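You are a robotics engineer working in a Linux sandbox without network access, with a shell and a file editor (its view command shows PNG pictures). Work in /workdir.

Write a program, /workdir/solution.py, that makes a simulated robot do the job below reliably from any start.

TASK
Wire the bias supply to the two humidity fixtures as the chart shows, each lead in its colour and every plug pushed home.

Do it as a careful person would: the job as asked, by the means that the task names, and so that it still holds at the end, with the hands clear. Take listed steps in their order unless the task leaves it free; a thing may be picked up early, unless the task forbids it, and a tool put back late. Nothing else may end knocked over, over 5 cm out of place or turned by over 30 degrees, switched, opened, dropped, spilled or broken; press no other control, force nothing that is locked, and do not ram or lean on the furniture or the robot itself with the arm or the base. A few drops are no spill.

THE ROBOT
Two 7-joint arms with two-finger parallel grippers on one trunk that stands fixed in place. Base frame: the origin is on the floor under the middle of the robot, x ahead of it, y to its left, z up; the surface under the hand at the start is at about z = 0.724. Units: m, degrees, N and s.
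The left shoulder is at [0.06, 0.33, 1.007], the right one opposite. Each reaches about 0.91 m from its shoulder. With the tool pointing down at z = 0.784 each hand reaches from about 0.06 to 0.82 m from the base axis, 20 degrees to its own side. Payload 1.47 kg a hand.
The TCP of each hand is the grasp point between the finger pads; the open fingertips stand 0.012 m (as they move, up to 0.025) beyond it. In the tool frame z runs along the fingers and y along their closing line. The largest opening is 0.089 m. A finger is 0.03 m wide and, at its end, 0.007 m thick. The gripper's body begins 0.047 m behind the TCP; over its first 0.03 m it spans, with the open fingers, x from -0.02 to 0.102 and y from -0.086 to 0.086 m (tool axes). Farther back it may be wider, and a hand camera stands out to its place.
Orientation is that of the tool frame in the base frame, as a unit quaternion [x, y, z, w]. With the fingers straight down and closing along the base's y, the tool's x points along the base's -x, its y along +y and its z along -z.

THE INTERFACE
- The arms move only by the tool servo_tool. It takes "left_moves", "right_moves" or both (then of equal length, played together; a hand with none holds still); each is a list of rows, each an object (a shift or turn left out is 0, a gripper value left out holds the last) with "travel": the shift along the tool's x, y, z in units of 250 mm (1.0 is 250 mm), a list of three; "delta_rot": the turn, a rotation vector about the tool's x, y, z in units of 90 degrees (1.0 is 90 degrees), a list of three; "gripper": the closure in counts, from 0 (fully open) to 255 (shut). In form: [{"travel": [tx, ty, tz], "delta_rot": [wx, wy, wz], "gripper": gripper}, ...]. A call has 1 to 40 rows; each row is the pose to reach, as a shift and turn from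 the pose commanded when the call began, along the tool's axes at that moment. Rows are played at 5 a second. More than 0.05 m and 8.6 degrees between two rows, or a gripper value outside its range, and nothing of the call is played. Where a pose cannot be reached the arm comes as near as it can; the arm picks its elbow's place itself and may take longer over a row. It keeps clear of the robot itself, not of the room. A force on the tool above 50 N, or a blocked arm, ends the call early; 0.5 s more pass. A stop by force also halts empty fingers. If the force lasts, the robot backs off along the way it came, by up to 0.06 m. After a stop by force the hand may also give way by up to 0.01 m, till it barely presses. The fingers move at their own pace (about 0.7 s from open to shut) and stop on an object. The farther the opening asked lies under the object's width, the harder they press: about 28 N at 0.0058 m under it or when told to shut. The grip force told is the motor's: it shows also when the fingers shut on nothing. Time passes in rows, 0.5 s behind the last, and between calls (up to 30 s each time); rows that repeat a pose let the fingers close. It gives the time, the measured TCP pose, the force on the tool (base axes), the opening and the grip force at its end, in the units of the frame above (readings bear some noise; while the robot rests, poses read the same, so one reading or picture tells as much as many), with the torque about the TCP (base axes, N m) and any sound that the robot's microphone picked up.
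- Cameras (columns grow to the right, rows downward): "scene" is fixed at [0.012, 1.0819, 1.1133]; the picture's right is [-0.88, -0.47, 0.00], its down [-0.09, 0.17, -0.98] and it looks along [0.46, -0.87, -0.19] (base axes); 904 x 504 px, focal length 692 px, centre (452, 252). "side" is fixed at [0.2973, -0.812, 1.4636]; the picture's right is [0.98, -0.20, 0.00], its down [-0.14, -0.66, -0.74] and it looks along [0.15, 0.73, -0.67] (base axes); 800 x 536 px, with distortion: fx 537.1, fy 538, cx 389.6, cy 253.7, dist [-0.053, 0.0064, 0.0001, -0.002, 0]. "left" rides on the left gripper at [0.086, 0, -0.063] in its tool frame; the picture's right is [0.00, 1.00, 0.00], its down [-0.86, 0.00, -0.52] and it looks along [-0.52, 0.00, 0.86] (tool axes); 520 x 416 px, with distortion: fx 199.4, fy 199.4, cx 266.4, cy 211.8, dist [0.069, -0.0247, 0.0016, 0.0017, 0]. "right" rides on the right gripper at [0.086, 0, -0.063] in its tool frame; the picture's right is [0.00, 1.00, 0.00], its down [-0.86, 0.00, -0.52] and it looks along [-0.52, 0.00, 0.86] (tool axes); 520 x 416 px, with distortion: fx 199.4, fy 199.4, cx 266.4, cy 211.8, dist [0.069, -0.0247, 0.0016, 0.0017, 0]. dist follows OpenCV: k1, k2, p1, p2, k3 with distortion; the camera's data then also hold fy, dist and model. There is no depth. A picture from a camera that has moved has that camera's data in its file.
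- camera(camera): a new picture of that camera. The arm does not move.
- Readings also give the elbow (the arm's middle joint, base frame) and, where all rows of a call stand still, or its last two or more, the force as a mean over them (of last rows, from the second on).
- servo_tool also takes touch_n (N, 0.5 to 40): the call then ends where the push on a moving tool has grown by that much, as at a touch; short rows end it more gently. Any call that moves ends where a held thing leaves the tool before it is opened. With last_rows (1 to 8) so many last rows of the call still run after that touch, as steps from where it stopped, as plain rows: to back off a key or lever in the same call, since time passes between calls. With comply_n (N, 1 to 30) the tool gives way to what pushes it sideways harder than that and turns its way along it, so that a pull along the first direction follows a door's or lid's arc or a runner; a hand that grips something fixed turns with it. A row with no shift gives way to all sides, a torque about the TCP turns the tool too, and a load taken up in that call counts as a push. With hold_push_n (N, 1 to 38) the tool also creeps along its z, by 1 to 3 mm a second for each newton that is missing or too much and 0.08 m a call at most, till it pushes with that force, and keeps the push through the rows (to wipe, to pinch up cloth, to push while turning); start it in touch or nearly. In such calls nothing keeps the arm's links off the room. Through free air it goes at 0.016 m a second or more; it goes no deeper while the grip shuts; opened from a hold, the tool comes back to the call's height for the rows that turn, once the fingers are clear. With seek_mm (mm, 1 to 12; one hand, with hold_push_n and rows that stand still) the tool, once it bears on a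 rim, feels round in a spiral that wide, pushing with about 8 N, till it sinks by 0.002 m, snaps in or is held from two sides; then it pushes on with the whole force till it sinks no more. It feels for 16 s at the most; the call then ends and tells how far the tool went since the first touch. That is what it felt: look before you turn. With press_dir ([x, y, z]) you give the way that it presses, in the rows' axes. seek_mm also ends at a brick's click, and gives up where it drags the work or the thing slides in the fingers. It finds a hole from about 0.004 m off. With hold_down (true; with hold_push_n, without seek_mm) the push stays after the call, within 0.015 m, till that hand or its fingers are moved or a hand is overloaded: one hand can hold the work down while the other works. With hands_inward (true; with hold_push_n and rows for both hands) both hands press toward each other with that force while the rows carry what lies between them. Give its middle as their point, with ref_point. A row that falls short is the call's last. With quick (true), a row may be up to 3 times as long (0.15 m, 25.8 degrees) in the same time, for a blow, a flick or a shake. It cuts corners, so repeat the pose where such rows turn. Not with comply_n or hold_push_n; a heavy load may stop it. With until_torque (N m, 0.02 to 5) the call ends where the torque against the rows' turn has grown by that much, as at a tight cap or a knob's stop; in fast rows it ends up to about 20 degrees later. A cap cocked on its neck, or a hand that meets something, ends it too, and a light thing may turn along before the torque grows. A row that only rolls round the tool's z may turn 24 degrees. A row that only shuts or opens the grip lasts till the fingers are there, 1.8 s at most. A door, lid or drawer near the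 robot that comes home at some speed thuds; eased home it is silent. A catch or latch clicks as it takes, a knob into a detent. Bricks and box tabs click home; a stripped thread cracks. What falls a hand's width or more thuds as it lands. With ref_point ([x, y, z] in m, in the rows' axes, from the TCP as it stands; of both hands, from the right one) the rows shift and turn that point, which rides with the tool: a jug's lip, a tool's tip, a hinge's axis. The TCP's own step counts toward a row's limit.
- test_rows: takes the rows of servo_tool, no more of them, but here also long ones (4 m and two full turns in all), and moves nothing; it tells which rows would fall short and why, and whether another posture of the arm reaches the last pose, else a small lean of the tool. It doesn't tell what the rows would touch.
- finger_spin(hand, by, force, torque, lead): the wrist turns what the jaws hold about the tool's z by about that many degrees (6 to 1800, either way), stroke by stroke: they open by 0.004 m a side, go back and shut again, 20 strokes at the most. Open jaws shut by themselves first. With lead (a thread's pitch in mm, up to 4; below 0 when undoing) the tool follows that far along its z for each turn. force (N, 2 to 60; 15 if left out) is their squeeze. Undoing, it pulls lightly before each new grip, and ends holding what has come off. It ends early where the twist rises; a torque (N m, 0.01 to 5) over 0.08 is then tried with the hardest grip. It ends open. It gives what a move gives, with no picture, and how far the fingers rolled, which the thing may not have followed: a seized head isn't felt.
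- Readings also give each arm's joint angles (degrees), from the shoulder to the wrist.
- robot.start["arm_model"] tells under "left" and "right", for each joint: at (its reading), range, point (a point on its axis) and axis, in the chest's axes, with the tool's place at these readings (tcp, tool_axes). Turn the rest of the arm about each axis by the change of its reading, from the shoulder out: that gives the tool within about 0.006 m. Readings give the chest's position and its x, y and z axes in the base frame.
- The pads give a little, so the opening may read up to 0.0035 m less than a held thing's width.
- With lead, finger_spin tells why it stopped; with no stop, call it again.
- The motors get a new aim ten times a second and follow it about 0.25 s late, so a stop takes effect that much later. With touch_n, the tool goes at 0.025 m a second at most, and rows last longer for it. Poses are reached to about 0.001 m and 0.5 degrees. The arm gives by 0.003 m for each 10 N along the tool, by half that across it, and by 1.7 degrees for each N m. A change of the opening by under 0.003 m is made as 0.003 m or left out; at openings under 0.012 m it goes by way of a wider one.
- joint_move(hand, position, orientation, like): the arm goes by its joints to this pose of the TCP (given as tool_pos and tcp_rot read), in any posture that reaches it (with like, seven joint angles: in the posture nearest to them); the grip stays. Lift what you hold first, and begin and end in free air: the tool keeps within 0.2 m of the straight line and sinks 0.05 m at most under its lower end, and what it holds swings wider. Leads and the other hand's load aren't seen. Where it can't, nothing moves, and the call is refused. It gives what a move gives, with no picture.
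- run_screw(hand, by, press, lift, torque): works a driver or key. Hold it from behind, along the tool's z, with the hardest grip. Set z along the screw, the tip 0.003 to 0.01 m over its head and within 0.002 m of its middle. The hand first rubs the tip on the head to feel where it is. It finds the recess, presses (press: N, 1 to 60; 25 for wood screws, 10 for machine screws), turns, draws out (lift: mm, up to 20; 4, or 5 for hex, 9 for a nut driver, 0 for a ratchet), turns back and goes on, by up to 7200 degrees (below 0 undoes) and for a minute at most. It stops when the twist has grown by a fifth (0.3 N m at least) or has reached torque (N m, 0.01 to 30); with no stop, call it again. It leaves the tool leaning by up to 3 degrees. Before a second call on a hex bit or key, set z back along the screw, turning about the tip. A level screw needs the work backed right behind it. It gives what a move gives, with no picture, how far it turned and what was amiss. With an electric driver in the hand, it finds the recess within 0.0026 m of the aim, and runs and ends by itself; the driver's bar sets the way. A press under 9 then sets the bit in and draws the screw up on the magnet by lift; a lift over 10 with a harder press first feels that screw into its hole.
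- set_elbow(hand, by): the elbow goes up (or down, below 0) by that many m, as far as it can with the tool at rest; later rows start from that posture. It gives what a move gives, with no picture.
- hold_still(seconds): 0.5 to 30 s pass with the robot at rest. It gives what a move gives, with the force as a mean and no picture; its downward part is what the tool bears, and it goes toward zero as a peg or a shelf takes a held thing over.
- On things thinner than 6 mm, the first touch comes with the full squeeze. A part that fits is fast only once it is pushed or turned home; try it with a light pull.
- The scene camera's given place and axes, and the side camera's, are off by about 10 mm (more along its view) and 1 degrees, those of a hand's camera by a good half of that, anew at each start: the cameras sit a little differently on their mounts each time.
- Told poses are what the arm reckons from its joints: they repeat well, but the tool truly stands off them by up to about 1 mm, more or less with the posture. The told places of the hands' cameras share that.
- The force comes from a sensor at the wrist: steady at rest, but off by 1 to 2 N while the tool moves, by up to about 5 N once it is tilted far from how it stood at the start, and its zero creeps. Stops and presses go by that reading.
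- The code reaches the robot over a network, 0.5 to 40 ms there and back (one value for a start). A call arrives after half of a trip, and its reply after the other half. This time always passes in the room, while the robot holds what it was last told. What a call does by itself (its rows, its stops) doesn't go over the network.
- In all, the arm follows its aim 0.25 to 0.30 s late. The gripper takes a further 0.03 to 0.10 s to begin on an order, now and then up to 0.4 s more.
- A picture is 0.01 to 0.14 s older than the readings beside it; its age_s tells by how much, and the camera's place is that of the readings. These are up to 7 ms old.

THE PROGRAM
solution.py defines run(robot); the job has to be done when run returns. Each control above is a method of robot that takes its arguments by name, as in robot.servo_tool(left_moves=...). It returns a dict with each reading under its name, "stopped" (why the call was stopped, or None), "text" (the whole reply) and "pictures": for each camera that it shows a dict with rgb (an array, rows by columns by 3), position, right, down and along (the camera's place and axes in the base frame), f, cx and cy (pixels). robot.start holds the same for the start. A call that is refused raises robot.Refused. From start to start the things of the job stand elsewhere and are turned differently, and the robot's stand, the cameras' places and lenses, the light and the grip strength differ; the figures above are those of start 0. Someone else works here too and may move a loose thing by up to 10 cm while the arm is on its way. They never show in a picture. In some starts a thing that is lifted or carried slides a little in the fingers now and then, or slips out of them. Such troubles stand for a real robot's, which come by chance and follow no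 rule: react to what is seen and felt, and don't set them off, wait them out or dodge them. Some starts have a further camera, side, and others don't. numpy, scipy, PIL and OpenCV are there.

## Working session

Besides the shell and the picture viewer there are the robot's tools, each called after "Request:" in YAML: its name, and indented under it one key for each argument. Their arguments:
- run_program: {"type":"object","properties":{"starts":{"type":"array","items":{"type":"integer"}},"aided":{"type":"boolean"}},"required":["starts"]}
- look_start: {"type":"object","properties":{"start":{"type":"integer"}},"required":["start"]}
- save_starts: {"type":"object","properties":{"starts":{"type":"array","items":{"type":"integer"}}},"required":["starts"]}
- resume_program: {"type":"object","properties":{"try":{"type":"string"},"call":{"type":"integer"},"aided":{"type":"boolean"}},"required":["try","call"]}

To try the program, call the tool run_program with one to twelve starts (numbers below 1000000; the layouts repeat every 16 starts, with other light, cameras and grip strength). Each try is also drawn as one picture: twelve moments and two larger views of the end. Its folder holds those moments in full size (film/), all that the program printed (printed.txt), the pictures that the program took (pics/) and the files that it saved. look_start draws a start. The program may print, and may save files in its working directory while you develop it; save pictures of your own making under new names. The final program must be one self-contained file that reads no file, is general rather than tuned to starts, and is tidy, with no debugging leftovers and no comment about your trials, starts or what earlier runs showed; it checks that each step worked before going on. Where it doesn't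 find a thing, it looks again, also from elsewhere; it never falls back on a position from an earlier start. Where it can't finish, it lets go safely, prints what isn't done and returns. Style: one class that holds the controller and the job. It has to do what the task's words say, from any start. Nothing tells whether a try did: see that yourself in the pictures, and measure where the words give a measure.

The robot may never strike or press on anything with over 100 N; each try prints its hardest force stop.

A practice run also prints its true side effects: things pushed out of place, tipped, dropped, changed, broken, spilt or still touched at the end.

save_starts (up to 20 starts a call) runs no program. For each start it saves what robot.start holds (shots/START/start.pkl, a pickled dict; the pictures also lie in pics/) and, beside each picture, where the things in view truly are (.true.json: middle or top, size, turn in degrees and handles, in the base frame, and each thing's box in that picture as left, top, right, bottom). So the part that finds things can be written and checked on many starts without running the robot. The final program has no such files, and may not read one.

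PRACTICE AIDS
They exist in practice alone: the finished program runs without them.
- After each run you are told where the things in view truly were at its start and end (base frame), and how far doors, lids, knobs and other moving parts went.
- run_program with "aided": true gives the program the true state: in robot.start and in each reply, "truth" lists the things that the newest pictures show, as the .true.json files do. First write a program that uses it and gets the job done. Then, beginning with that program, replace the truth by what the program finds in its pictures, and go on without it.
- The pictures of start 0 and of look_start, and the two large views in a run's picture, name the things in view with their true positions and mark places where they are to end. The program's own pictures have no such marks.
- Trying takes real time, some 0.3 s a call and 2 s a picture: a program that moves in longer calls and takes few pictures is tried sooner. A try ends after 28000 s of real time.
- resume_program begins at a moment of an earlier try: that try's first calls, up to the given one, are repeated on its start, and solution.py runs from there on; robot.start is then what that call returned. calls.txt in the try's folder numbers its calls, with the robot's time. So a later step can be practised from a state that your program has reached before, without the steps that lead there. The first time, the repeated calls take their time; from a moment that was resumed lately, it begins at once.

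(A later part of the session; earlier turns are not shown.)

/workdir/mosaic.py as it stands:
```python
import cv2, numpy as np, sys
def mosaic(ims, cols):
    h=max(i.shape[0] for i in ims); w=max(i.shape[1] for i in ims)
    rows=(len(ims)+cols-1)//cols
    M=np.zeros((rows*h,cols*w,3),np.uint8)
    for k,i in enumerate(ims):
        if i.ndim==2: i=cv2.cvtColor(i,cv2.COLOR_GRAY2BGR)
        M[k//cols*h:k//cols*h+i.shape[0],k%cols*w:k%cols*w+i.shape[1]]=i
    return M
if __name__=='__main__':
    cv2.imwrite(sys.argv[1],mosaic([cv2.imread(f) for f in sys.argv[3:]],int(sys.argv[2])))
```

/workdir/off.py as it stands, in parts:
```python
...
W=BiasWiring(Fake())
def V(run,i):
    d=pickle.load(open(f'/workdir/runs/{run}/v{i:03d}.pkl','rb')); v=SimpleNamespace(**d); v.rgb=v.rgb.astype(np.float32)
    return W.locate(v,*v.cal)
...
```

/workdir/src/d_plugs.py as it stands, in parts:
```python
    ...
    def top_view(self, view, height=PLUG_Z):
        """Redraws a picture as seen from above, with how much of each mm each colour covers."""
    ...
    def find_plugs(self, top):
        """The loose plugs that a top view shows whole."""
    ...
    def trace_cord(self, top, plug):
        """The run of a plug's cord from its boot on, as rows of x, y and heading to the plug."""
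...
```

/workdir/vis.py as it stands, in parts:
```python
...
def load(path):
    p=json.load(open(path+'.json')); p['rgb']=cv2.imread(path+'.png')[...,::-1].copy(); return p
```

```bash
cd /workdir && cat src/dev_base.py src/dev_job.py build.sh ed.py sm.py lg.sh cv.py off.py
```

```text
import pickle, time, os
LOG=open('log.txt','w')
np.set_printoptions(suppress=True,linewidth=200,precision=4)
def log(*a): print(*a,file=LOG,flush=True)
def mm(p): return '['+' '.join(f'{v:.1f}' for v in np.r_[np.array(p[:3])*1000,p[3:]])+']'
class Dev(BiasWiring):
    n=0; calls=0
    def move(s,hand,*poses,**kw):
        ok=super().move(hand,*poses,**kw); r=s.reply; s.calls+=1
        log(f"  #{s.calls} t{r['time']} {hand[0]} {mm(poses[-1])} err {mm(s.measured(hand)-poses[-1])} gap {s.gap(hand)*1000:.1f}/{r[hand+'_finger_force']:.0f} F {np.round(s.force(hand),1).tolist()} q {np.round(r[hand+'_joint angles']).astype(int).tolist()}",r.get('heard',''),(r['stopped'] or '')[:90],'OUT' if 'out of reach' in r['text'] else '')
        return ok
    def rest(s,hand,sense):
        o=super().rest(hand,sense); r=s.reply; s.calls+=1
        log(f"  #{s.calls} t{r['time']} rest {hand} {sense} q {np.round(r[hand+'_joint angles']).astype(int).tolist()}"); return o
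    def shoot(s,hand):
        v=super().shoot(hand); a=s.arms[hand]; s.calls+=2
        d=dict(vars(v)); d['rgb']=v.rgb.astype(np.uint8); d['cal']=(a.mount,a.origin,a.yaw); d['jacks']=a.jacks
        pickle.dump(d,open(f'v{s.n:03d}.pkl','wb')); log(f'  #{s.calls} view {s.n} {hand}'); s.n+=1
        return v
    def adjust(s,hand,views):
        pre=[len(v.pairs) for v in views]
        ok=super().adjust(hand,views); a=s.arms[hand]
        log('adjust',hand,ok,pre,[len(v.pairs) for v in views],'mount',mm(a.mount[:3]),'origin',mm(a.origin),round(a.yaw,2))
        return ok
    def nm(s,p): return f"{p.colour}->{JACKS[p.jack]} at {np.round(p.xy*1000).tolist()} {p.yaw:.0f}"
    def connect(s,p):
        log('CONNECT',s.nm(p)); ok=super().connect(p); log('RESULT',JACKS[p.jack],ok); return ok
    def find_plugs(s,top):
        pl=super().find_plugs(top); log('  found',[(p.colour[-1],*np.round(p.xy*1000).astype(int).tolist(),int(p.yaw),round(float(p.score),2)) for p in pl]); return pl
    def clutter(s,top,plug,cord):
        c=super().clutter(top,plug,cord)
        im=np.clip(top.rgb*150,0,255).astype(np.uint8)[...,::-1].copy(); b=im.copy(); b[c>0]=(b[c>0]//2)+np.array([127,0,127],np.uint8)
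        C=lambda p:np.int32(np.round((p-top.corner)*1000))[:,::-1].copy()
        cv2.polylines(b,[C(cord[:,:2])],False,(0,255,0),1)
        cv2.polylines(b,[C(place(np.array([(-22,-20),(-22,20),(6,20),(6,0),(28,0),(6,0),(6,-20)])*.001,plug.xy,plug.yaw))],True,(0,255,0),1)
        if getattr(s,'last',None)==(s.n,id(plug)): return c
        s.last=(s.n,id(plug)); cv2.imwrite(f'c{s.n-1:03d}.png',np.hstack([a[::-1,::-1][90:330,170:350] for a in (im,b)]))
        log('SEEN',s.n-1,s.nm(plug),'crowd',round(float(s.crowding(top,c,plug.xy-HOLD*heading(plug.yaw),plug.yaw))),'cord',len(cord))
        return c
    def plan_pull(s,*a):
        t=time.time(); p=super().plan_pull(*a); log('PULL',p and (p.hand,p.sense,round(float(p.cost),2),mm(p.xy),int(p.yaw),mm(p.landing),int(p.final)),round(time.time()-t,1)); return p
    def pick(s,hand,*a):
        r=super().pick(hand,*a); log('PICK',hand,s.arms[hand].sense,a[1:],r); return r
    def push(s,hand,*a):
        s.shoot(hand); r=super().push(hand,*a); log('PUSH',r); return r
    def put_down(s,*a):
        log('PUTDOWN'); return super().put_down(*a)
def run(robot):
    j=Dev(robot); t=time.time()
    try:
        j.run()
        for h in sorted(SIDE,key=lambda n:j.arms[n].resting):
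            j.take_hand(h,j.arms[h].sense); j.observe(h,np.array([-0.06,SIDE[h]*0.17]),height=0.2); j.park(h)
    except Exception:
        import traceback; log(traceback.format_exc()); print(traceback.format_exc()[-400:])
    log('END',sum(p.home for p in j.plugs),'real',time.time()-t,'sim',j.reply['time'])
cd /workdir; cat src/[a-z]_*.py src/dev_base.py src/dev_job.py > solution.py; python -m pyflakes solution.py 2>/dev/null; python -m py_compile solution.py
def sub(f,*pairs):
    f='/workdir/src/'+f+'.py'; s=open(f).read()
    for a,b in pairs:
        if isinstance(a,tuple):
            i=s.index(a[0]); j=s.index(a[1],i) if a[1] else len(s); s=s[:i]+b+s[j:]
        else:
            assert s.count(a)==1,(f,a,s.count(a)); s=s.replace(a,b)
    open(f,'w').write(s)
import sys,re,glob
for a in sys.argv[1:]:
  for d in sorted(glob.glob('runs/'+(a.replace('_','_start') if '_' in a else a+'_*'))):
    print('==',d[5:]); out=[];cur='';pulls=0;plain=0;grip=0;outs=0
    for l in open(d+'/log.txt'):
        w=l.split()
        m=re.search(r'gap 1[12]\.\d/(\d+)',l)
        if m: grip=int(m[1])
        if 'OUT' in l: outs+=1
        if l.startswith('CONNECT'): cur=w[1][0:3]+w[1][w[1].index('>'):]+' '; odd=False; n=0
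        elif l.startswith('SEEN'):
            m=re.search(r'>(\w+) at \[(.*)\.0, (.*)\.0\] (\S+) crowd (\d+) cord (\d+)',l); cur+=f"S{w[1]}{'' if cur.split()[0].endswith('>'+m[1]) else 'm'}({m[2]},{m[3]},{m[4]})c{m[5]} "
        elif l.startswith('PULL'):
            cur+='nopull ' if 'None' in l else 'pull '; pulls+='None' not in l; n+=1; odd|='None' in l or n>2
        elif l.startswith('PICK'):
            if 'None' in l: cur+='PICKFAIL '; odd=True
        elif l.startswith('PUSH'):
            if w[1]!='home': cur+=w[1]+' '; odd=True
        elif l.startswith('RESULT'):
            if odd or w[2]!='True': print(cur+w[2])
        elif l.startswith('  #'):
            m=re.search(r'q \[[^]]*\] (.*)',l)
            if m:
                t=m[1].replace('snap','').replace('OUT','').strip()
                if t and 'changed by as much' not in t: cur+=f'<{w[0]} {t[:110]}> '; odd=True
        elif not l.startswith(('  found','adjust','INFO')):
            if l.startswith('END'): print(l.strip()[:20],w[-1],'pulls',pulls,'grip',grip,'outs',outs)
            elif l.startswith(('CHECK','Trace','  File','    ')) or 'Error' in l: print(l.rstrip())
            else: cur+=l.strip()+' '; odd=True
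# lg.sh run_start pattern lines
grep -A$3 -m1 "$2" /workdir/runs/$(echo $1 | sed 's/_/_start/')/log.txt | sed -e 's/ q \[[^]]*\]//' -e 's/\.0\b//g' -e 's/err \[\([^ ]* [^ ]* [^ ]*\) [^]]*\]/e[\1]/' -e 's/stopped in row.*hand): the //' -e 's/ t[0-9.]* / /' | cut -c1-${4:-170}
from off import *
# usage: cv.py cols run:idx,idx ...   (c = clutter png, v = raw view, t = top view with detections)
ims=[]
for a in sys.argv[2:]:
    run,ids=a.split(':'); run=run.replace('_','_start')
    for k in ids.split(','):
        kind,i=k[0],int(k[1:])
        if i<0: i+=len(glob.glob(f'runs/{run}/v*.pkl'))
        if kind=='c': im=cv2.imread(f'runs/{run}/c{i:03d}.png')
        elif kind=='d': im=cv2.imread(f'runs/{run}/c{i:03d}.png')[:,180:].copy()
        elif kind=='v': im=np.ascontiguousarray(bgr(V(run,i).rgb)[::-1,::-1])
        elif kind=='z':
            v=V(run,i); x,y=W.project(v,v.tool[:3]+attitude(v.tool).apply([-0.005,0,0.02])).astype(int); im=np.ascontiguousarray(Z(bgr(255*(v.rgb/255)**0.7),x-50,y-60,100,120,3)[::-1,::-1])
        else:
            t=W.top_view(V(run,i)); im=draw(t,W.find_plugs(t),paint(t) if kind=='p' else None)[0]
        cv2.putText(im,f'{run[9:]}:{i}',(2,12),0,0.45,(255,255,255),1); ims.append(im)
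cv2.imwrite('my/r.png',mosaic(ims,int(sys.argv[1])))
import pickle,glob,json,sys,os
parts=sorted(glob.glob('/workdir/src/[a-z]_*.py'))
exec(''.join(open(p).read() for p in parts))
from mosaic import mosaic
np.set_printoptions(suppress=True,linewidth=200,precision=4)
class Fake:
    start=pickle.load(open('/workdir/shots/0/start.pkl','rb'))
    class Refused(Exception): pass
W=BiasWiring(Fake())
def V(run,i):
    d=pickle.load(open(f'/workdir/runs/{run}/v{i:03d}.pkl','rb')); v=SimpleNamespace(**d); v.rgb=v.rgb.astype(np.float32)
    return W.locate(v,*v.cal)
def bgr(a): return np.ascontiguousarray(np.clip(a,0,255).astype(np.uint8)[...,::-1])
def Z(im,x0,y0,w,h,s): return cv2.resize(im[y0:y0+h,x0:x0+w],None,fx=s,fy=s,interpolation=cv2.INTER_CUBIC)
def truth(n,v=None):
    P={}
    for f in glob.glob(f'/workdir/shots/{n}/pics/*.true.json'):
        for t in json.load(open(f))['things']:
            if 'banana' in t['name']: P[tuple(t['centre'])]=(t['name'].split()[0],np.array(t['centre']),t.get('yaw',0)+90)
    out=[]
    for c,p,y in P.values():
        if v is not None:
            m,o,yaw=v.cal; p=Rotation.from_euler('z',-yaw,degrees=True).apply(p-o); y=(y-yaw+90)%180-90
        out.append((c,p,y))
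    return out
PAL=dict(red=(0,0,255),yellow=(0,220,255),blue=(255,80,0),black=(0,0,0))
def paint(t):
    o=np.full(t.seen.shape+(3,),255.0)*np.where(t.seen,1,0.8)[...,None]
    for c in COLOURS:
        a=t.cover[c][...,None]; o=o*(1-a)+a*np.array(PAL[c])
    return o.astype(np.uint8)
def draw(t,plugs,im=None,s=1):
    im=bgr(t.rgb*150) if im is None else im
    im=cv2.resize(im[::-1,::-1],None,fx=s,fy=s); H,Wd=t.seen.shape
    def P(xy): c=(xy-t.corner)*1000; return (int(round((Wd-0.5-c[1])*s)),int(round((H-0.5-c[0])*s)))
    for p in plugs:
        cv2.line(im,P(p.xy-0.028*heading(p.yaw)),P(p.xy+0.028*heading(p.yaw)),(0,255,0),1); cv2.circle(im,P(p.xy+0.028*heading(p.yaw)),3,(0,255,0),1)
        cv2.putText(im,f'{p.colour[-1]}{p.score:.2f}',P(p.xy-[0,0.008]),0,0.4,(255,255,255),1)
    return im,P
```

View /workdir/start0/pics/000_side.png

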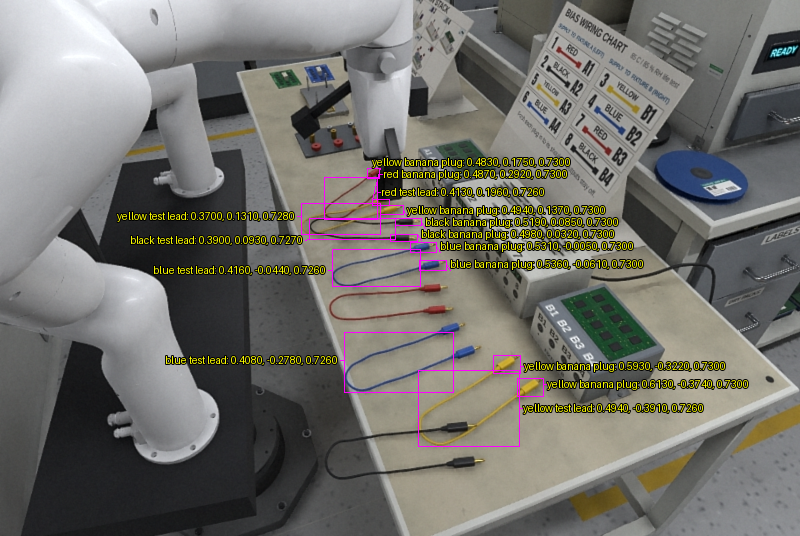

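```bash
cd /workdir && python sm.py 007 008; ls runs runs/008_start16 | head -60; nproc; free -g
```

```text
== 007_start0
yel>3 S20(-72,-233,14)c0 True True
yel>B1 S22(-74,-266,-66)c0 True True
red>1 S24(-65,340,30)c0 True True
red>A1 S26(-94,389,58)c0 True True
blu>4 S28(-113,-97,-4)c407 pull S33(-204,-73,-6)c90 pull S34(-300,-57,32)c7 True True
blu>B2 S36(-115,-107,-4)c316 pull S37(-190,-123,-50)c0 True True
bla>2 S39(-119,131,-22)c0 True True
bla>A2 S41(-88,179,-28)c0 True True
blu>6 S43(-93,32,-2)c3 True True
blu>A4 S45(-88,91,28)c40 pull S46(-136,71,44)c0 True True
yel>5 S48(-63,279,22)c4 PICKFAIL S49(-61,276,24)c27 pull PICKFAIL S50(-60,274,24)c0 PICKFAIL S51(-59,271,18)c98 <#307 stopped in row 5 (right hand): the held thing left the tool; the commanded pose is now the> pull S53(-145,225,38)c0 PICKFAIL S54(-137,231,38)c0 PICKFAIL False
yel>A3 S55(-98,270,12)c22 pull False
red>B3 S63(-115,-74,-10)c5 True True
red>7 S65(-104,-4,50)c200 pull S67(-224,-118,96)c0 True True
bla>B4 S70(-183,-415,-58)c0 True True
bla>8 S72(-69,-196,4)c145 pull S74(-152,-202,46)c0 True True
yel>5 S76(-143,227,38)c0 PICKFAIL S77(-138,231,38)c0 PICKFAIL S78(-137,231,38)c0 PICKFAIL S79(-137,231,38)c0 PICKFAIL S80(-138,231,38)c0 PICKFAIL False
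yel>A3 S85(-101,270,14)c112 pull S90(-101,272,12)c80 pull S91(-203,252,24)c0 True True
END 15 real 1479.443 813.0 pulls 11 grip 0 outs 12
== 007_start11
red>B3 S24(-60,-78,-2)c0 True True
red>7 False
blu>B2 S33(-71,-166,-2)c0 True True
blu>4 S35(-67,-107,8)c0 True True
blu>6 S37(-95,8,4)c35 pull S38(-143,3,10)c0 True True
blu>A4 S40(-96,66,26)c0 True True
yel>3 S42(-114,-224,16)c0 True True
yel>B1 S44(-64,-265,-58)c202 pull False
yel>5 S48(-113,240,2)c0 True True
yel>A3 S50(-115,296,72)c0 True True
red>1 S52(-139,356,-26)c0 True True
red>A1 S54(-110,404,70)c0 True True
bla>A2 S56(-139,168,14)c216 pull S57(-188,159,14)c0 True True
bla>2 S59(-123,115,14)c173 pull S61(-128,77,-52)c136 pull PICKFAIL S62(-128,76,-54)c123 pull PICKFAIL S63(-127,76,-56)c127 pull PICKFAIL S64(-127,75,-56)c121 pull PICKFAIL S65(-127,75,-58)c122 pull PICKFAIL False
bla>8 S66(-157,-323,-38)c0 True True
bla>B4 S69(-183,-382,-76)c0 True True
red>7 S75(-62,-49,44)c451 pull S76(-98,-87,46)c0 True True
yel>B1 S78(-76,-250,-60)c110 pull True True
bla>2 S80(-127,74,-60)c113 pull PICKFAIL S81(-127,74,-60)c120 pull PICKFAIL S82(-127,74,-60)c113 pull PICKFAIL S83(-126,73,-60)c122 pull PICKFAIL S84(-126,73,-60)c120 pull PICKFAIL False
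END 15 real 1128.758 686.7 pulls 16 grip 0 outs 34
== 007_start4
bla>8 S20(-55,-318,4)c0 True True
bla>B4 S22(-50,-378,-28)c0 True True
blu>4 S24(-92,-177,38)c0 True True
blu>B2 False
blu>6 S33(-72,29,4)c0 True True
blu>A4 S35(-74,86,24)c0 True True
bla>2 S37(-116,132,12)c190 pull S38(-164,119,16)c0 True True
bla>A2 S40(-128,190,30)c0 True True
red>B3 S42(-118,-94,26)c165 pull S43(-183,-130,24)c0 True True
red>7 S46(-143,-44,64)c0 True True
red>1 S48(-162,356,-26)c0 True True
red>A1 S50(-131,405,68)c0 False False False False False False PUTDOWN S57(-170,265,34)c16 pull S58(-228,210,88)c114 pull S59(-226,165,88)c0 True True
yel>5 S61(-157,231,20)c86 pull S62(-216,209,2)c0 True True
yel>A3 S64(-145,287,56)c57 pull S65(-201,123,90)c0 True True
yel>3 S67(-163,-218,24)c129 pull S68(-210,-232,22)c0 True True
yel>B1 S70(-161,-247,-82)c13 pull S71(-192,-109,-86)c0 True True
blu>B2 S73(-31,-221,32)c1487 pull False
END 15 real 1250.275 714.4 pulls 9 grip 0 outs 0
== 007_start7
END 0 real 151.14948 139.1 pulls 0 grip 0 outs 2
== 008_start16
bla>A2 S38(-89,178,-28)c165 pull S39(-89,178,-30)c173 pull S40(-88,178,-30)c169 pull S41(-88,180,-28)c158 PICKFAIL S42(-85,181,-26)c168 pull S43(-121,173,-10)c65 missed missed True
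blu>B2 S53(-125,-188,4)c0 nopull False
red>B3 S65m(-118,-29,-14)c215 pull S66(-125,-77,-14)c1275 pull S67(-186,-80,36)c30 pull S68(-181,-77,34)c56 pull S69(-242,-113,36)c0 True
bla>B4 S80(-213,-370,-64)c0 nopull False
bla>8 S87(-309,-226,-100)c0 nopull False
blu>B2 S94(-107,-104,24)c256 pull <#552 stopped in row 2 (right hand): the held thing left the tool; the commanded pose is now the> S99(-108,-87,42)c222 nopull PICKFAIL S100(-111,-84,44)c159 nopull PICKFAIL S101(-111,-83,44)c175 nopull PICKFAIL S102(-111,-84,44)c197 nopull PICKFAIL S103(-111,-84,44)c199 nopull PICKFAIL False
bla>B4 S110(-213,-370,-64)c0 nopull False
bla>8 S117(-309,-226,-100)c0 nopull False
END 13 real 1939.669 859.4 pulls 15 grip 28 outs 0
== 008_start17
red>7 S41(-96,-11,58)c173 nopull PICKFAIL S43(-94,-12,56)c214 nopull PICKFAIL S44(-93,-12,56)c232 nopull PICKFAIL S45(-93,-12,58)c228 nopull PICKFAIL S46(-93,-12,58)c227 nopull PICKFAIL False
yel>5 S57(-167,220,6)c224 pull S58(-216,219,4)c0 missed missed stuck PUTDOWN S62(-165,67,-8)c0 True
yel>A3 S64(-171,262,58)c97 nopull PICKFAIL S66(-183,262,82)c88 nopull True
red>7 S68(-92,-12,56)c303 nopull PICKFAIL S75(-92,-15,56)c230 nopull False
END 15 real 1316.924 691.0 pulls 3 grip 28 outs 0
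== 008_start18
red>1 S42(-59,325,-18)c0 PICKFAIL S43(-58,325,-18)c0 PICKFAIL S44(-59,326,-18)c0 pull S45(-111,336,-14)c0 True
END 16 real 1417.910 744.4 pulls 11 grip 28 outs 2
== 008_start19
red>A1 S45(-41,412,66)c0 pull S46(-107,333,40)c0 missed True
yel>A3 S70(-175,266,76)c64 nopull True
yel>3 S72(-190,-152,14)c9 <#443 stopped in row 4 (left hand): the held thing left the tool; the commanded pose is now the> PUTDOWN S73(-152,-153,0)c101 pull S74(-189,-148,4)c0 True
yel>B1 S76(-196,-252,-96)c55 nopull True
END 16 real 1501.906 684.2 pulls 6 grip 28 outs 0
== 008_start21
yel>5 S26(-67,253,-8)c0 PUTDOWN S27(-150,86,-30)c47 pull S28(-207,128,-52)c0 True
yel>B1 S47(-98,-232,-70)c0 missed stuck PUTDOWN S50(-158,-129,-42)c75 pull S51(-201,-115,-32)c80 pull S52(-226,-67,-52)c0 True
blu>4 S61(-105,-117,26)c124 nopull PUTDOWN <#398 stopped in row 5 (right hand): the force on the tool passed its limit at 61 N (the reading> S62(-109,-131,34)c110 nopull PUTDOWN S63(-145,-111,42)c230 pull S64(-204,-84,70)c0 True
END 16 real 1692.001 774.7 pulls 9 grip 28 outs 2
== 008_start23
yel>B1 S34(-81,-218,-64)c0 missed True
red>7 S47(-74,-5,48)c319 pull S48(-75,-4,50)c279 pull S49(-102,-1,64)c222 pull S53(-113,1,70)c201 <#326 stopped in row 6 (right hand): the held thing left the tool; the commanded pose is now the> PUTDOWN <#328 stopped in row 6 (right hand): the force on the tool passed its limit at 71 N (the reading> S55(-120,-46,38)c127 nopull PUTDOWN S57(-143,-39,58)c0 True
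blu>4 S61(-109,-106,30)c34 missed missed True
red>1 S71(-157,313,16)c1 nopull False
END 16 real 1646.101 721.4 pulls 8 grip 28 outs 0
== 008_start24
END 0 real 197.57136 181.8 pulls 0 grip 0 outs 0
== 008_start25
red>7 S55(-34,27,64)c2948 pull S57(-47,65,84)c0 nopull False
blu>A4 S85(-191,158,16)c50 pull S86(-256,164,88)c0 PICKFAIL S87(-256,164,88)c0 PICKFAIL S88(-256,164,88)c0 nopull PICKFAIL S89(-257,164,88)c0 nopull PICKFAIL S90(-257,164,88)c0 nopull PICKFAIL False
red>7 S95(-45,63,78)c2268 nopull False
END 15 real 1461.481 792.3 pulls 8 grip 28 outs 0
runs:
002_start0
003_start0
003_start11
003_start8
004_start0
005_start0
006_start11
006_start13
006_start15
006_start3
006_start4
006_start6
006_start7
006_start9
007_start0
007_start11
007_start4
007_start7
008_start16
008_start17
008_start18
008_start19
008_start21
008_start23
008_start24
008_start25

runs/008_start16:
c022.png
c024.png
c026.png
c028.png
c029.png
c031.png
c033.png
c035.png
c036.png
c038.png
c039.png
c040.png
c041.png
c042.png
c043.png
c053.png
c054.png
c055.png
c056.png
c058.png
c060.png
c061.png
c063.png
c065.png
c066.png
c067.png
c068.png
c069.png
c072.png
c080.png
c087.png
2
               total        used        free      shared  buff/cache   available
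Mem:               3           0           3           0           0           3
Swap:              0           0           0
```

```bash
cd /workdir && cat kin.py; cat t_det.py; python - <<'E'
import pickle
s=pickle.load(open('shots/0/start.pkl','rb'))
m=s['arm_model']['left']
print({k:(v if k!='joints' else [j['range'] for j in v]) for k,v in m.items()} if isinstance(m,dict) else m)
E
grep adjust runs/008_start*/log.txt | grep left | sed 's/.*start\([0-9]*\).*origin/\1/'; sh lg.sh 008_18 "SEEN 42" 3; grep -m2 OUT runs/008_start18/log.txt runs/008_start21/log.txt
```

```text
import numpy as np,pickle
from scipy.spatial.transform import Rotation as Rot
from scipy.optimize import least_squares
M=pickle.load(open('/workdir/shots/0/start.pkl','rb'))['arm_model']['left']
DOWN=Rot.from_quat([0,1,0,0])
def fk(q):
    R=np.eye(3);t=np.zeros(3);pts=[]
    for a,p,d in zip(M['axis'],M['point'],np.radians(np.array(q)-M['at'])):
        pts.append(R@p+t); r=Rot.from_rotvec(np.array(a)*d).as_matrix(); t=t+R@(p-r@p); R=R@r
    return R@M['tcp']+t+[0,0,1.007],R@np.array(M['tool_axes']).T,np.array(pts)+[0,0,1.007]
def swivel(P):
    a=P[5]-P[0];a/=np.linalg.norm(a); l=np.cross([0,0,1],a);l/=np.linalg.norm(l);u=np.cross(a,l);e=P[3]-P[0]
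    return np.degrees(np.arctan2(e@l,e@u))
def ik(p,o,psi):
    R=Rot.from_euler('ZYX',[o[0],-o[1],o[2]],degrees=True)*DOWN
    def f(q):
        x,r,P=fk(q); return np.r_[(x-p)*300,(R.inv()*Rot.from_matrix(r)).as_rotvec(degrees=True),swivel(P)-psi]
    r=least_squares(f,[-50,40,65,125,-45,55,-130]); return r.x,r.cost
if __name__=='__main__':
    np.set_printoptions(suppress=True,linewidth=200)
    for psi in (30,45): print('home',psi,ik([0.38,0.38,0.98],(15,0,0),psi)[0].round(),fk(ik([0.38,0.38,0.98],(15,0,0),psi)[0])[2][3].round(2))
    for r in (0.25,0.3,0.4,0.5,0.6,0.7,0.74,0.76):
        print(r,[(ik([0.06+r,0.33,0.745],(0,0,0),psi)[0].round().astype(int).tolist(),round(ik([0.06+r,0.33,0.745],(0,0,0),psi)[1])) for psi in (35,65)])
    for q in ([-45,40,61,119,-48,50,-128],[-71,30,95,128,-35,60,-136],[-11,52,55,90,-44,66,-118]): print(swivel(fk(q)[2]))
from off import *
import time
E=[];bad=[];SC=[]
for n in (3,4,6,7,9,11,13,15):
    for i in (7,8,9,17,18,19):
        v=V(f'006_start{n}',i); t0=time.time(); t=W.top_view(v); pl=W.find_plugs(t); dt=time.time()-t0
        SC+=[p.score for p in pl]
        for c,p,y in truth(n,v):
            if np.linalg.norm(p[:2]-t.eye[:2])>1.0*t.eye[2] or W.sample(t,t.seen,p[:2]+np.outer([-.03,.03],heading(y))).min()<1: continue
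            m=[q for q in pl if q.colour==c and np.linalg.norm(q.xy-p[:2])<0.015]
            if not m: print('miss',n,i,c,p); continue
            q=m[0]; d=(q.xy-p[:2])*1000; E.append((d@heading(y),d@heading(y+90),wrap(q.yaw-y),q.score))
            if abs(E[-1][2])>5 or np.abs(d).max()>3.5: print(n,i,c,np.round(E[-1],1),p)
        im,P=draw(t,pl,s=2); im=cv2.copyMakeBorder(im,80,80,80,80,0)
        for p in pl:
            if p.score<1.15: x,y=P(p.xy); bad.append(im[y:y+160,x:x+160])
print(dt,np.percentile(E,[0,5,50,95,100],axis=0).round(2)); print(np.sort(SC).round(2)[:60],len(SC))
cv2.imwrite('my/r.png',mosaic(bad,9))
{'at': [50.96, -14.98, -23.68, 118.68, -6.17, 75.15, -150.4], 'range': [[-175.0, 175.0], [-116.0, 118.0], [-175.0, 175.0], [-3.0, 181.0], [-175.0, 175.0], [-95.0, 178.0], [-175.0, 175.0]], 'point': [[0.06, 0.33, 0.0], [0.06, 0.33, 0.0], [0.0123, 0.3888, 0.283], [0.0579, 0.366, 0.2955], [0.3671, 0.2001, 0.2823], [0.3671, 0.2001, 0.2823], [0.4333, 0.1626, 0.1853]], 'axis': [[0.0, 0.0, -1.0], [0.7767, 0.6299, 0.0], [0.1628, -0.2008, -0.966], [0.4669, 0.8782, -0.1038], [-0.8407, 0.4772, 0.256], [0.4937, 0.8697, 0.0], [-0.0003, 0.0001, 1.0]], 'slides': [False, False, False, False, False, False, False], 'tcp': [0.4333, 0.1625, 0.0355], 'tool_axes': [[-1.0, -0.0004, -0.0003], [-0.0004, 1.0, -0.0001], [0.0003, -0.0001, -1.0]]}
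16 [633.7 -79.5 728.8] 7.82
17 [617.6 -99.9 718.3] 3.0
18 [573.6 -64.7 710.3] 5.21
19 [575.9 -72.9 729.6] 5.31
21 [677.2 -105.9 724.6] -10.18
23 [606.5 -152.0 725.7] -10.41
24 [606.2 -181.0 714.4] -11.69
25 [588.5 -155.9 726.2] -8.83
SEEN 42 red->1 at [-59, 325] -18 crowd 0 cord 26
  #164 r [-66.3 327.7 80 -18 0 0] e[10.8 -10.2 40.4] gap 20.9/0 F [-0, -0.1, 0.2]   OUT
PICK right -1 (0.0015, np.float64(0)) None
  #165 r [-54.6 318.6 120 -18 -0 0] e[-1.2 -1.9 -0.8] gap 88.4/0 F [-0.2, -0.1, 0.2]   
runs/008_start18/log.txt:  #164 t187.0 r [-66.3 327.7 80.0 -18.0 0.0 0.0] err [10.8 -10.2 40.4 0.1 0.1 0.2] gap 20.9/0 F [-0.0, -0.1, 0.2] q [40, 75, 55, 30, -53, 86, -102]   OUT
runs/008_start18/log.txt:  #168 t190.8 r [-65.8 327.7 80.0 -18.0 0.0 0.0] err [9.8 -10.8 39.3 -0.0 -0.2 -0.4] gap 21.2/0 F [-0.2, 0.0, 0.1] q [42, 78, 62, 24, -60, 90, -104]   OUT
runs/008_start21/log.txt:  #118 t149.3 l [-46.0 -18.1 130.0 0.0 0.0 0.0] err [-1.5 9.3 -0.8 -0.3 -0.0 0.0] gap 12.0/28 F [-0.1, 0.3, -0.1] q [30, 77, 58, 19, -56, 92, -145]   OUT
runs/008_start21/log.txt:  #529 t760.4 l [-50.0 170.0 200.0 0.0 -13.9 0.0] err [2.9 19.2 -10.8 0.2 1.9 0.2] gap 88.8/0 F [-0.5, 1.1, 0.1] q [12, 70, 56, 21, -48, 109, -160]   OUT
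```

```bash
cd /workdir && cat > t_len.py <<'E'
from off import *
for run in ['008_start16','008_start18','008_start21','008_start23','008_start24','008_start25','008_start17']:
    out={}
    for i in range(14,22):
        t=W.top_view(V(run,i)); pl=W.find_plugs(t)
        for a in pl:
            for b in pl:
                if a.colour==b.colour and 0<a.xy[1]-b.xy[1]<0.09:
                    ca,cb=W.trace_cord(t,a),W.trace_cord(t,b)
                    d=np.linalg.norm(ca[:,None,:2]-cb[None,:,:2],axis=2)
                    if d.min()<0.003:
                        k,j=np.unravel_index(d.argmin(),d.shape)
                        out.setdefault((a.colour,int(round(a.xy[1]*20))*50),[]).append((k+j)*4)
    print(run,{k:[int(x) for x in v] for k,v in out.items()})
E
time python t_len.py
```

```text
008_start16 {('red', -50): [368, 368], ('yellow', -250): [360], ('yellow', 250): [376, 376], ('blue', 100): [368], ('black', 200): [392]}
008_start18 {('blue', 50): [368], ('red', 400): [368]}
008_start21 {('red', -50): [372], ('yellow', -200): [360, 360], ('blue', -100): [388, 388, 388], ('black', -350): [384, 380], ('blue', 50): [372], ('yellow', 300): [380]}
008_start23 {('red', 0): [372], ('yellow', -200): [360], ('blue', 50): [364], ('red', 350): [48, 60], ('yellow', 300): [384], ('yellow', 350): [72]}
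008_start24 {('red', 0): [376], ('blue', 50): [368]}
008_start25 {('red', -50): [372], ('blue', 50): [372, 368, 372], ('blue', -150): [396, 376], ('yellow', 300): [368]}
008_start17 {('red', 0): [372, 372, 372], ('yellow', -250): [356], ('blue', 50): [372, 372], ('blue', -100): [392], ('yellow', -200): [360], ('black', 150): [392], ('red', 400): [364]}
real	0m16.068s
user	0m16.075s
sys	0m0.184s
```

```bash
cd /workdir && grep -E "^(SEEN|PULL|RESULT)" runs/008_start18/log.txt | cut -c1-90 | sed 's/\.0\b//g' | head -48; python cv.py 3 008_18:t22,t24,t26,t28,t30,t32
```

```text
SEEN 38 blue->4 at [-72, -192] -2 crowd 0 cord 42
RESULT 4 True
SEEN 40 blue->B2 at [-76, -252] -32 crowd 0 cord 51
RESULT B2 True
SEEN 42 red->1 at [-59, 325] -18 crowd 0 cord 26
SEEN 43 red->1 at [-58, 325] -18 crowd 0 cord 26
SEEN 44 red->1 at [-59, 326] -18 crowd 0 cord 26
PULL ('right', -1, 0.06, '[-169.4 360.3]', -22, '[-111.9 339.8]', -15) 0.2
SEEN 45 red->1 at [-111, 336] -14 crowd 0 cord 28
RESULT 1 True
SEEN 47 red->A1 at [-55, 376] 54 crowd 0 cord 51
PULL ('left', 1, 0.08, '[-78.8 343.4]', 54, '[-110.3 375.8]', 0) 0.1
SEEN 48 red->A1 at [-126, 395] 56 crowd 0 cord 51
RESULT A1 True
SEEN 50 red->B3 at [-54, -122] -6 crowd 0 cord 42
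RESULT B3 True
SEEN 52 red->7 at [-36, -67] 42 crowd 0 cord 51
PULL ('right', -1, 0.14, '[-71.7 -99.2]', 40, '[-196 -67.1]', 0) 0
SEEN 53 red->7 at [-198, -54] 42 crowd 0 cord 13
RESULT 7 True
SEEN 55 black->8 at [-60, -358] 2 crowd 0 cord 42
RESULT 8 True
SEEN 57 black->B4 at [-55, -410] -60 crowd 0 cord 51
PULL ('right', -1, 0.09, '[-75.3 -375.2]', -56, '[-122.5 -391.4]', -15) 0.1
SEEN 58 black->B4 at [-55, -410] -60 crowd 0 cord 45
PULL ('right', -1, 0.1, '[-86.6 -354.8]', -56, '[-115.3 -375.1]', -30) 0.1
SEEN 59 black->B4 at [-119, -378] -68 crowd 0 cord 51
RESULT B4 True
SEEN 61 blue->6 at [-94, 13] 2 crowd 0 cord 51
RESULT 6 True
SEEN 63 blue->A4 at [-92, 74] 32 crowd 0 cord 51
RESULT A4 True
SEEN 71 black->2 at [-113, 142] -2 crowd 217 cord 42
PULL ('right', -1, 0.05, '[-168.6 144.9]', -6, '[-197.8 141.6]', 0) 0.2
SEEN 72 black->2 at [-189, 134] 0 crowd 0 cord 51
RESULT 2 True
SEEN 74 black->A2 at [-105, 201] 30 crowd 0 cord 44
RESULT A2 True
SEEN 76 yellow->B1 at [-153, -268] -38 crowd 109 cord 20
PULL ('left', 1, 0.05, '[-214.8 -223.6]', -27, '[-208 -267.6]', 0) 0.2
SEEN 77 yellow->3 at [-111, -160] -6 crowd 137 cord 26
PULL ('left', 1, 0.06, '[-186.4 -148.4]', -18, '[-211.4 -159.7]', 0) 0.2
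SEEN 78 yellow->3 at [-211, -159] 0 crowd 0 cord 33
RESULT 3 True
SEEN 81 yellow->B1 at [-193, -197] -92 crowd 115 cord 51
PULL ('right', -1, 0.05, '[-191.3 -145.1]', -90, '[-221.4 -168.8]', -45) 0
SEEN 82 yellow->B1 at [-247, -173] -92 crowd 0 cord 51
RESULT B1 True
```

View /workdir/my/r.png

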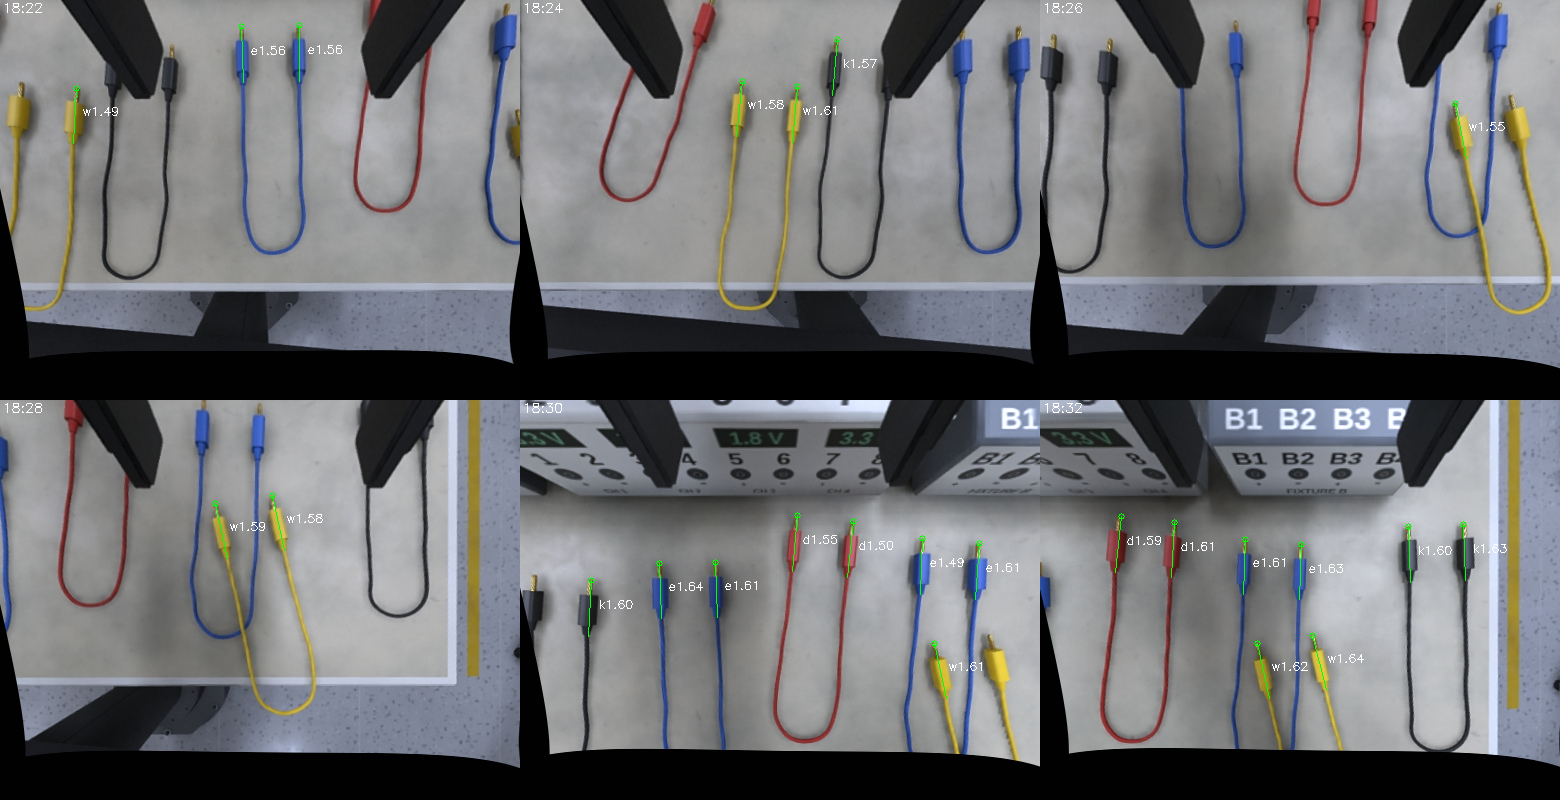

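```bash
cd /workdir && python cv.py 3 008_18:t40,t47,t48,t53,t74,t81
```

```text
(no output)
```

View /workdir/my/r.png

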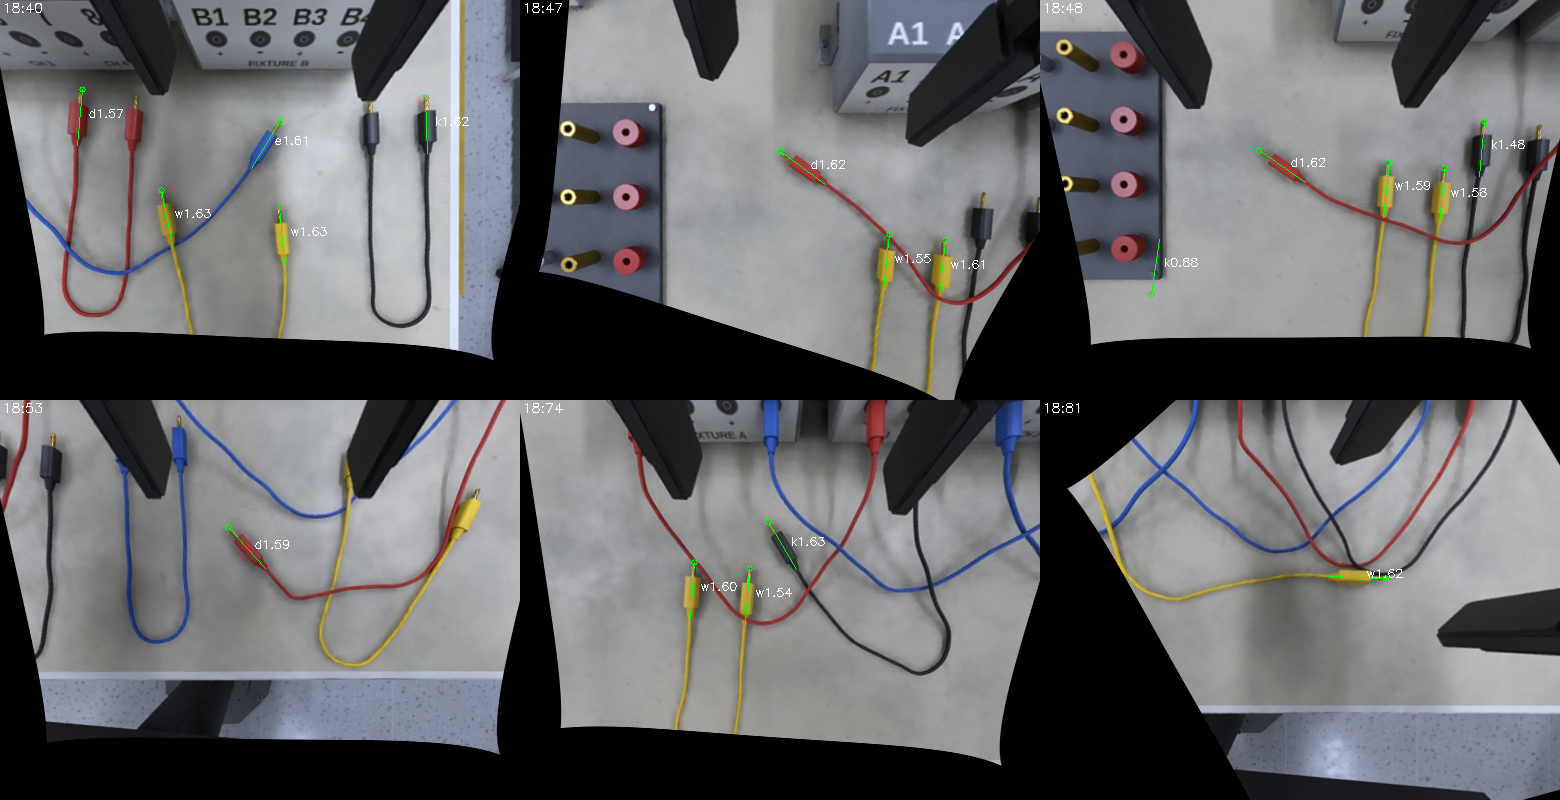

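```bash
cd /workdir && grep -E "^(SEEN|PULL|RESULT)" runs/008_start16/log.txt | cut -c1-90 | sed 's/\.0\b//g' | head -8; ls runs/008_start16/film; python cv.py 3 008_16:t21,t22,t24,t44,t46,t53; grep -E "view (14|17|18|21) " runs/008_start16/log.txt
```

```text
SEEN 22 blue->6 at [-93, 33] -2 crowd 0 cord 43
RESULT 6 True
SEEN 24 blue->A4 at [-86, 92] 38 crowd 0 cord 45
RESULT A4 True
SEEN 26 yellow->3 at [-72, -234] 12 crowd 0 cord 51
RESULT 3 True
SEEN 28 yellow->B1 at [-72, -263] -70 crowd 0 cord 47
PULL ('right', -1, 0.08, '[-85.4 -225.4]', -68, '[-119.3 -235.5]', -30) 0
00_0s.png
01_38s.png
02_72s.png
03_108s.png
04_153s.png
05_214s.png
06_271s.png
07_374s.png
08_520s.png
09_640s.png
10_748s.png
11_859s.png
  #49 view 14 right
  #58 view 17 right
  #63 view 18 left
  #72 view 21 left
```

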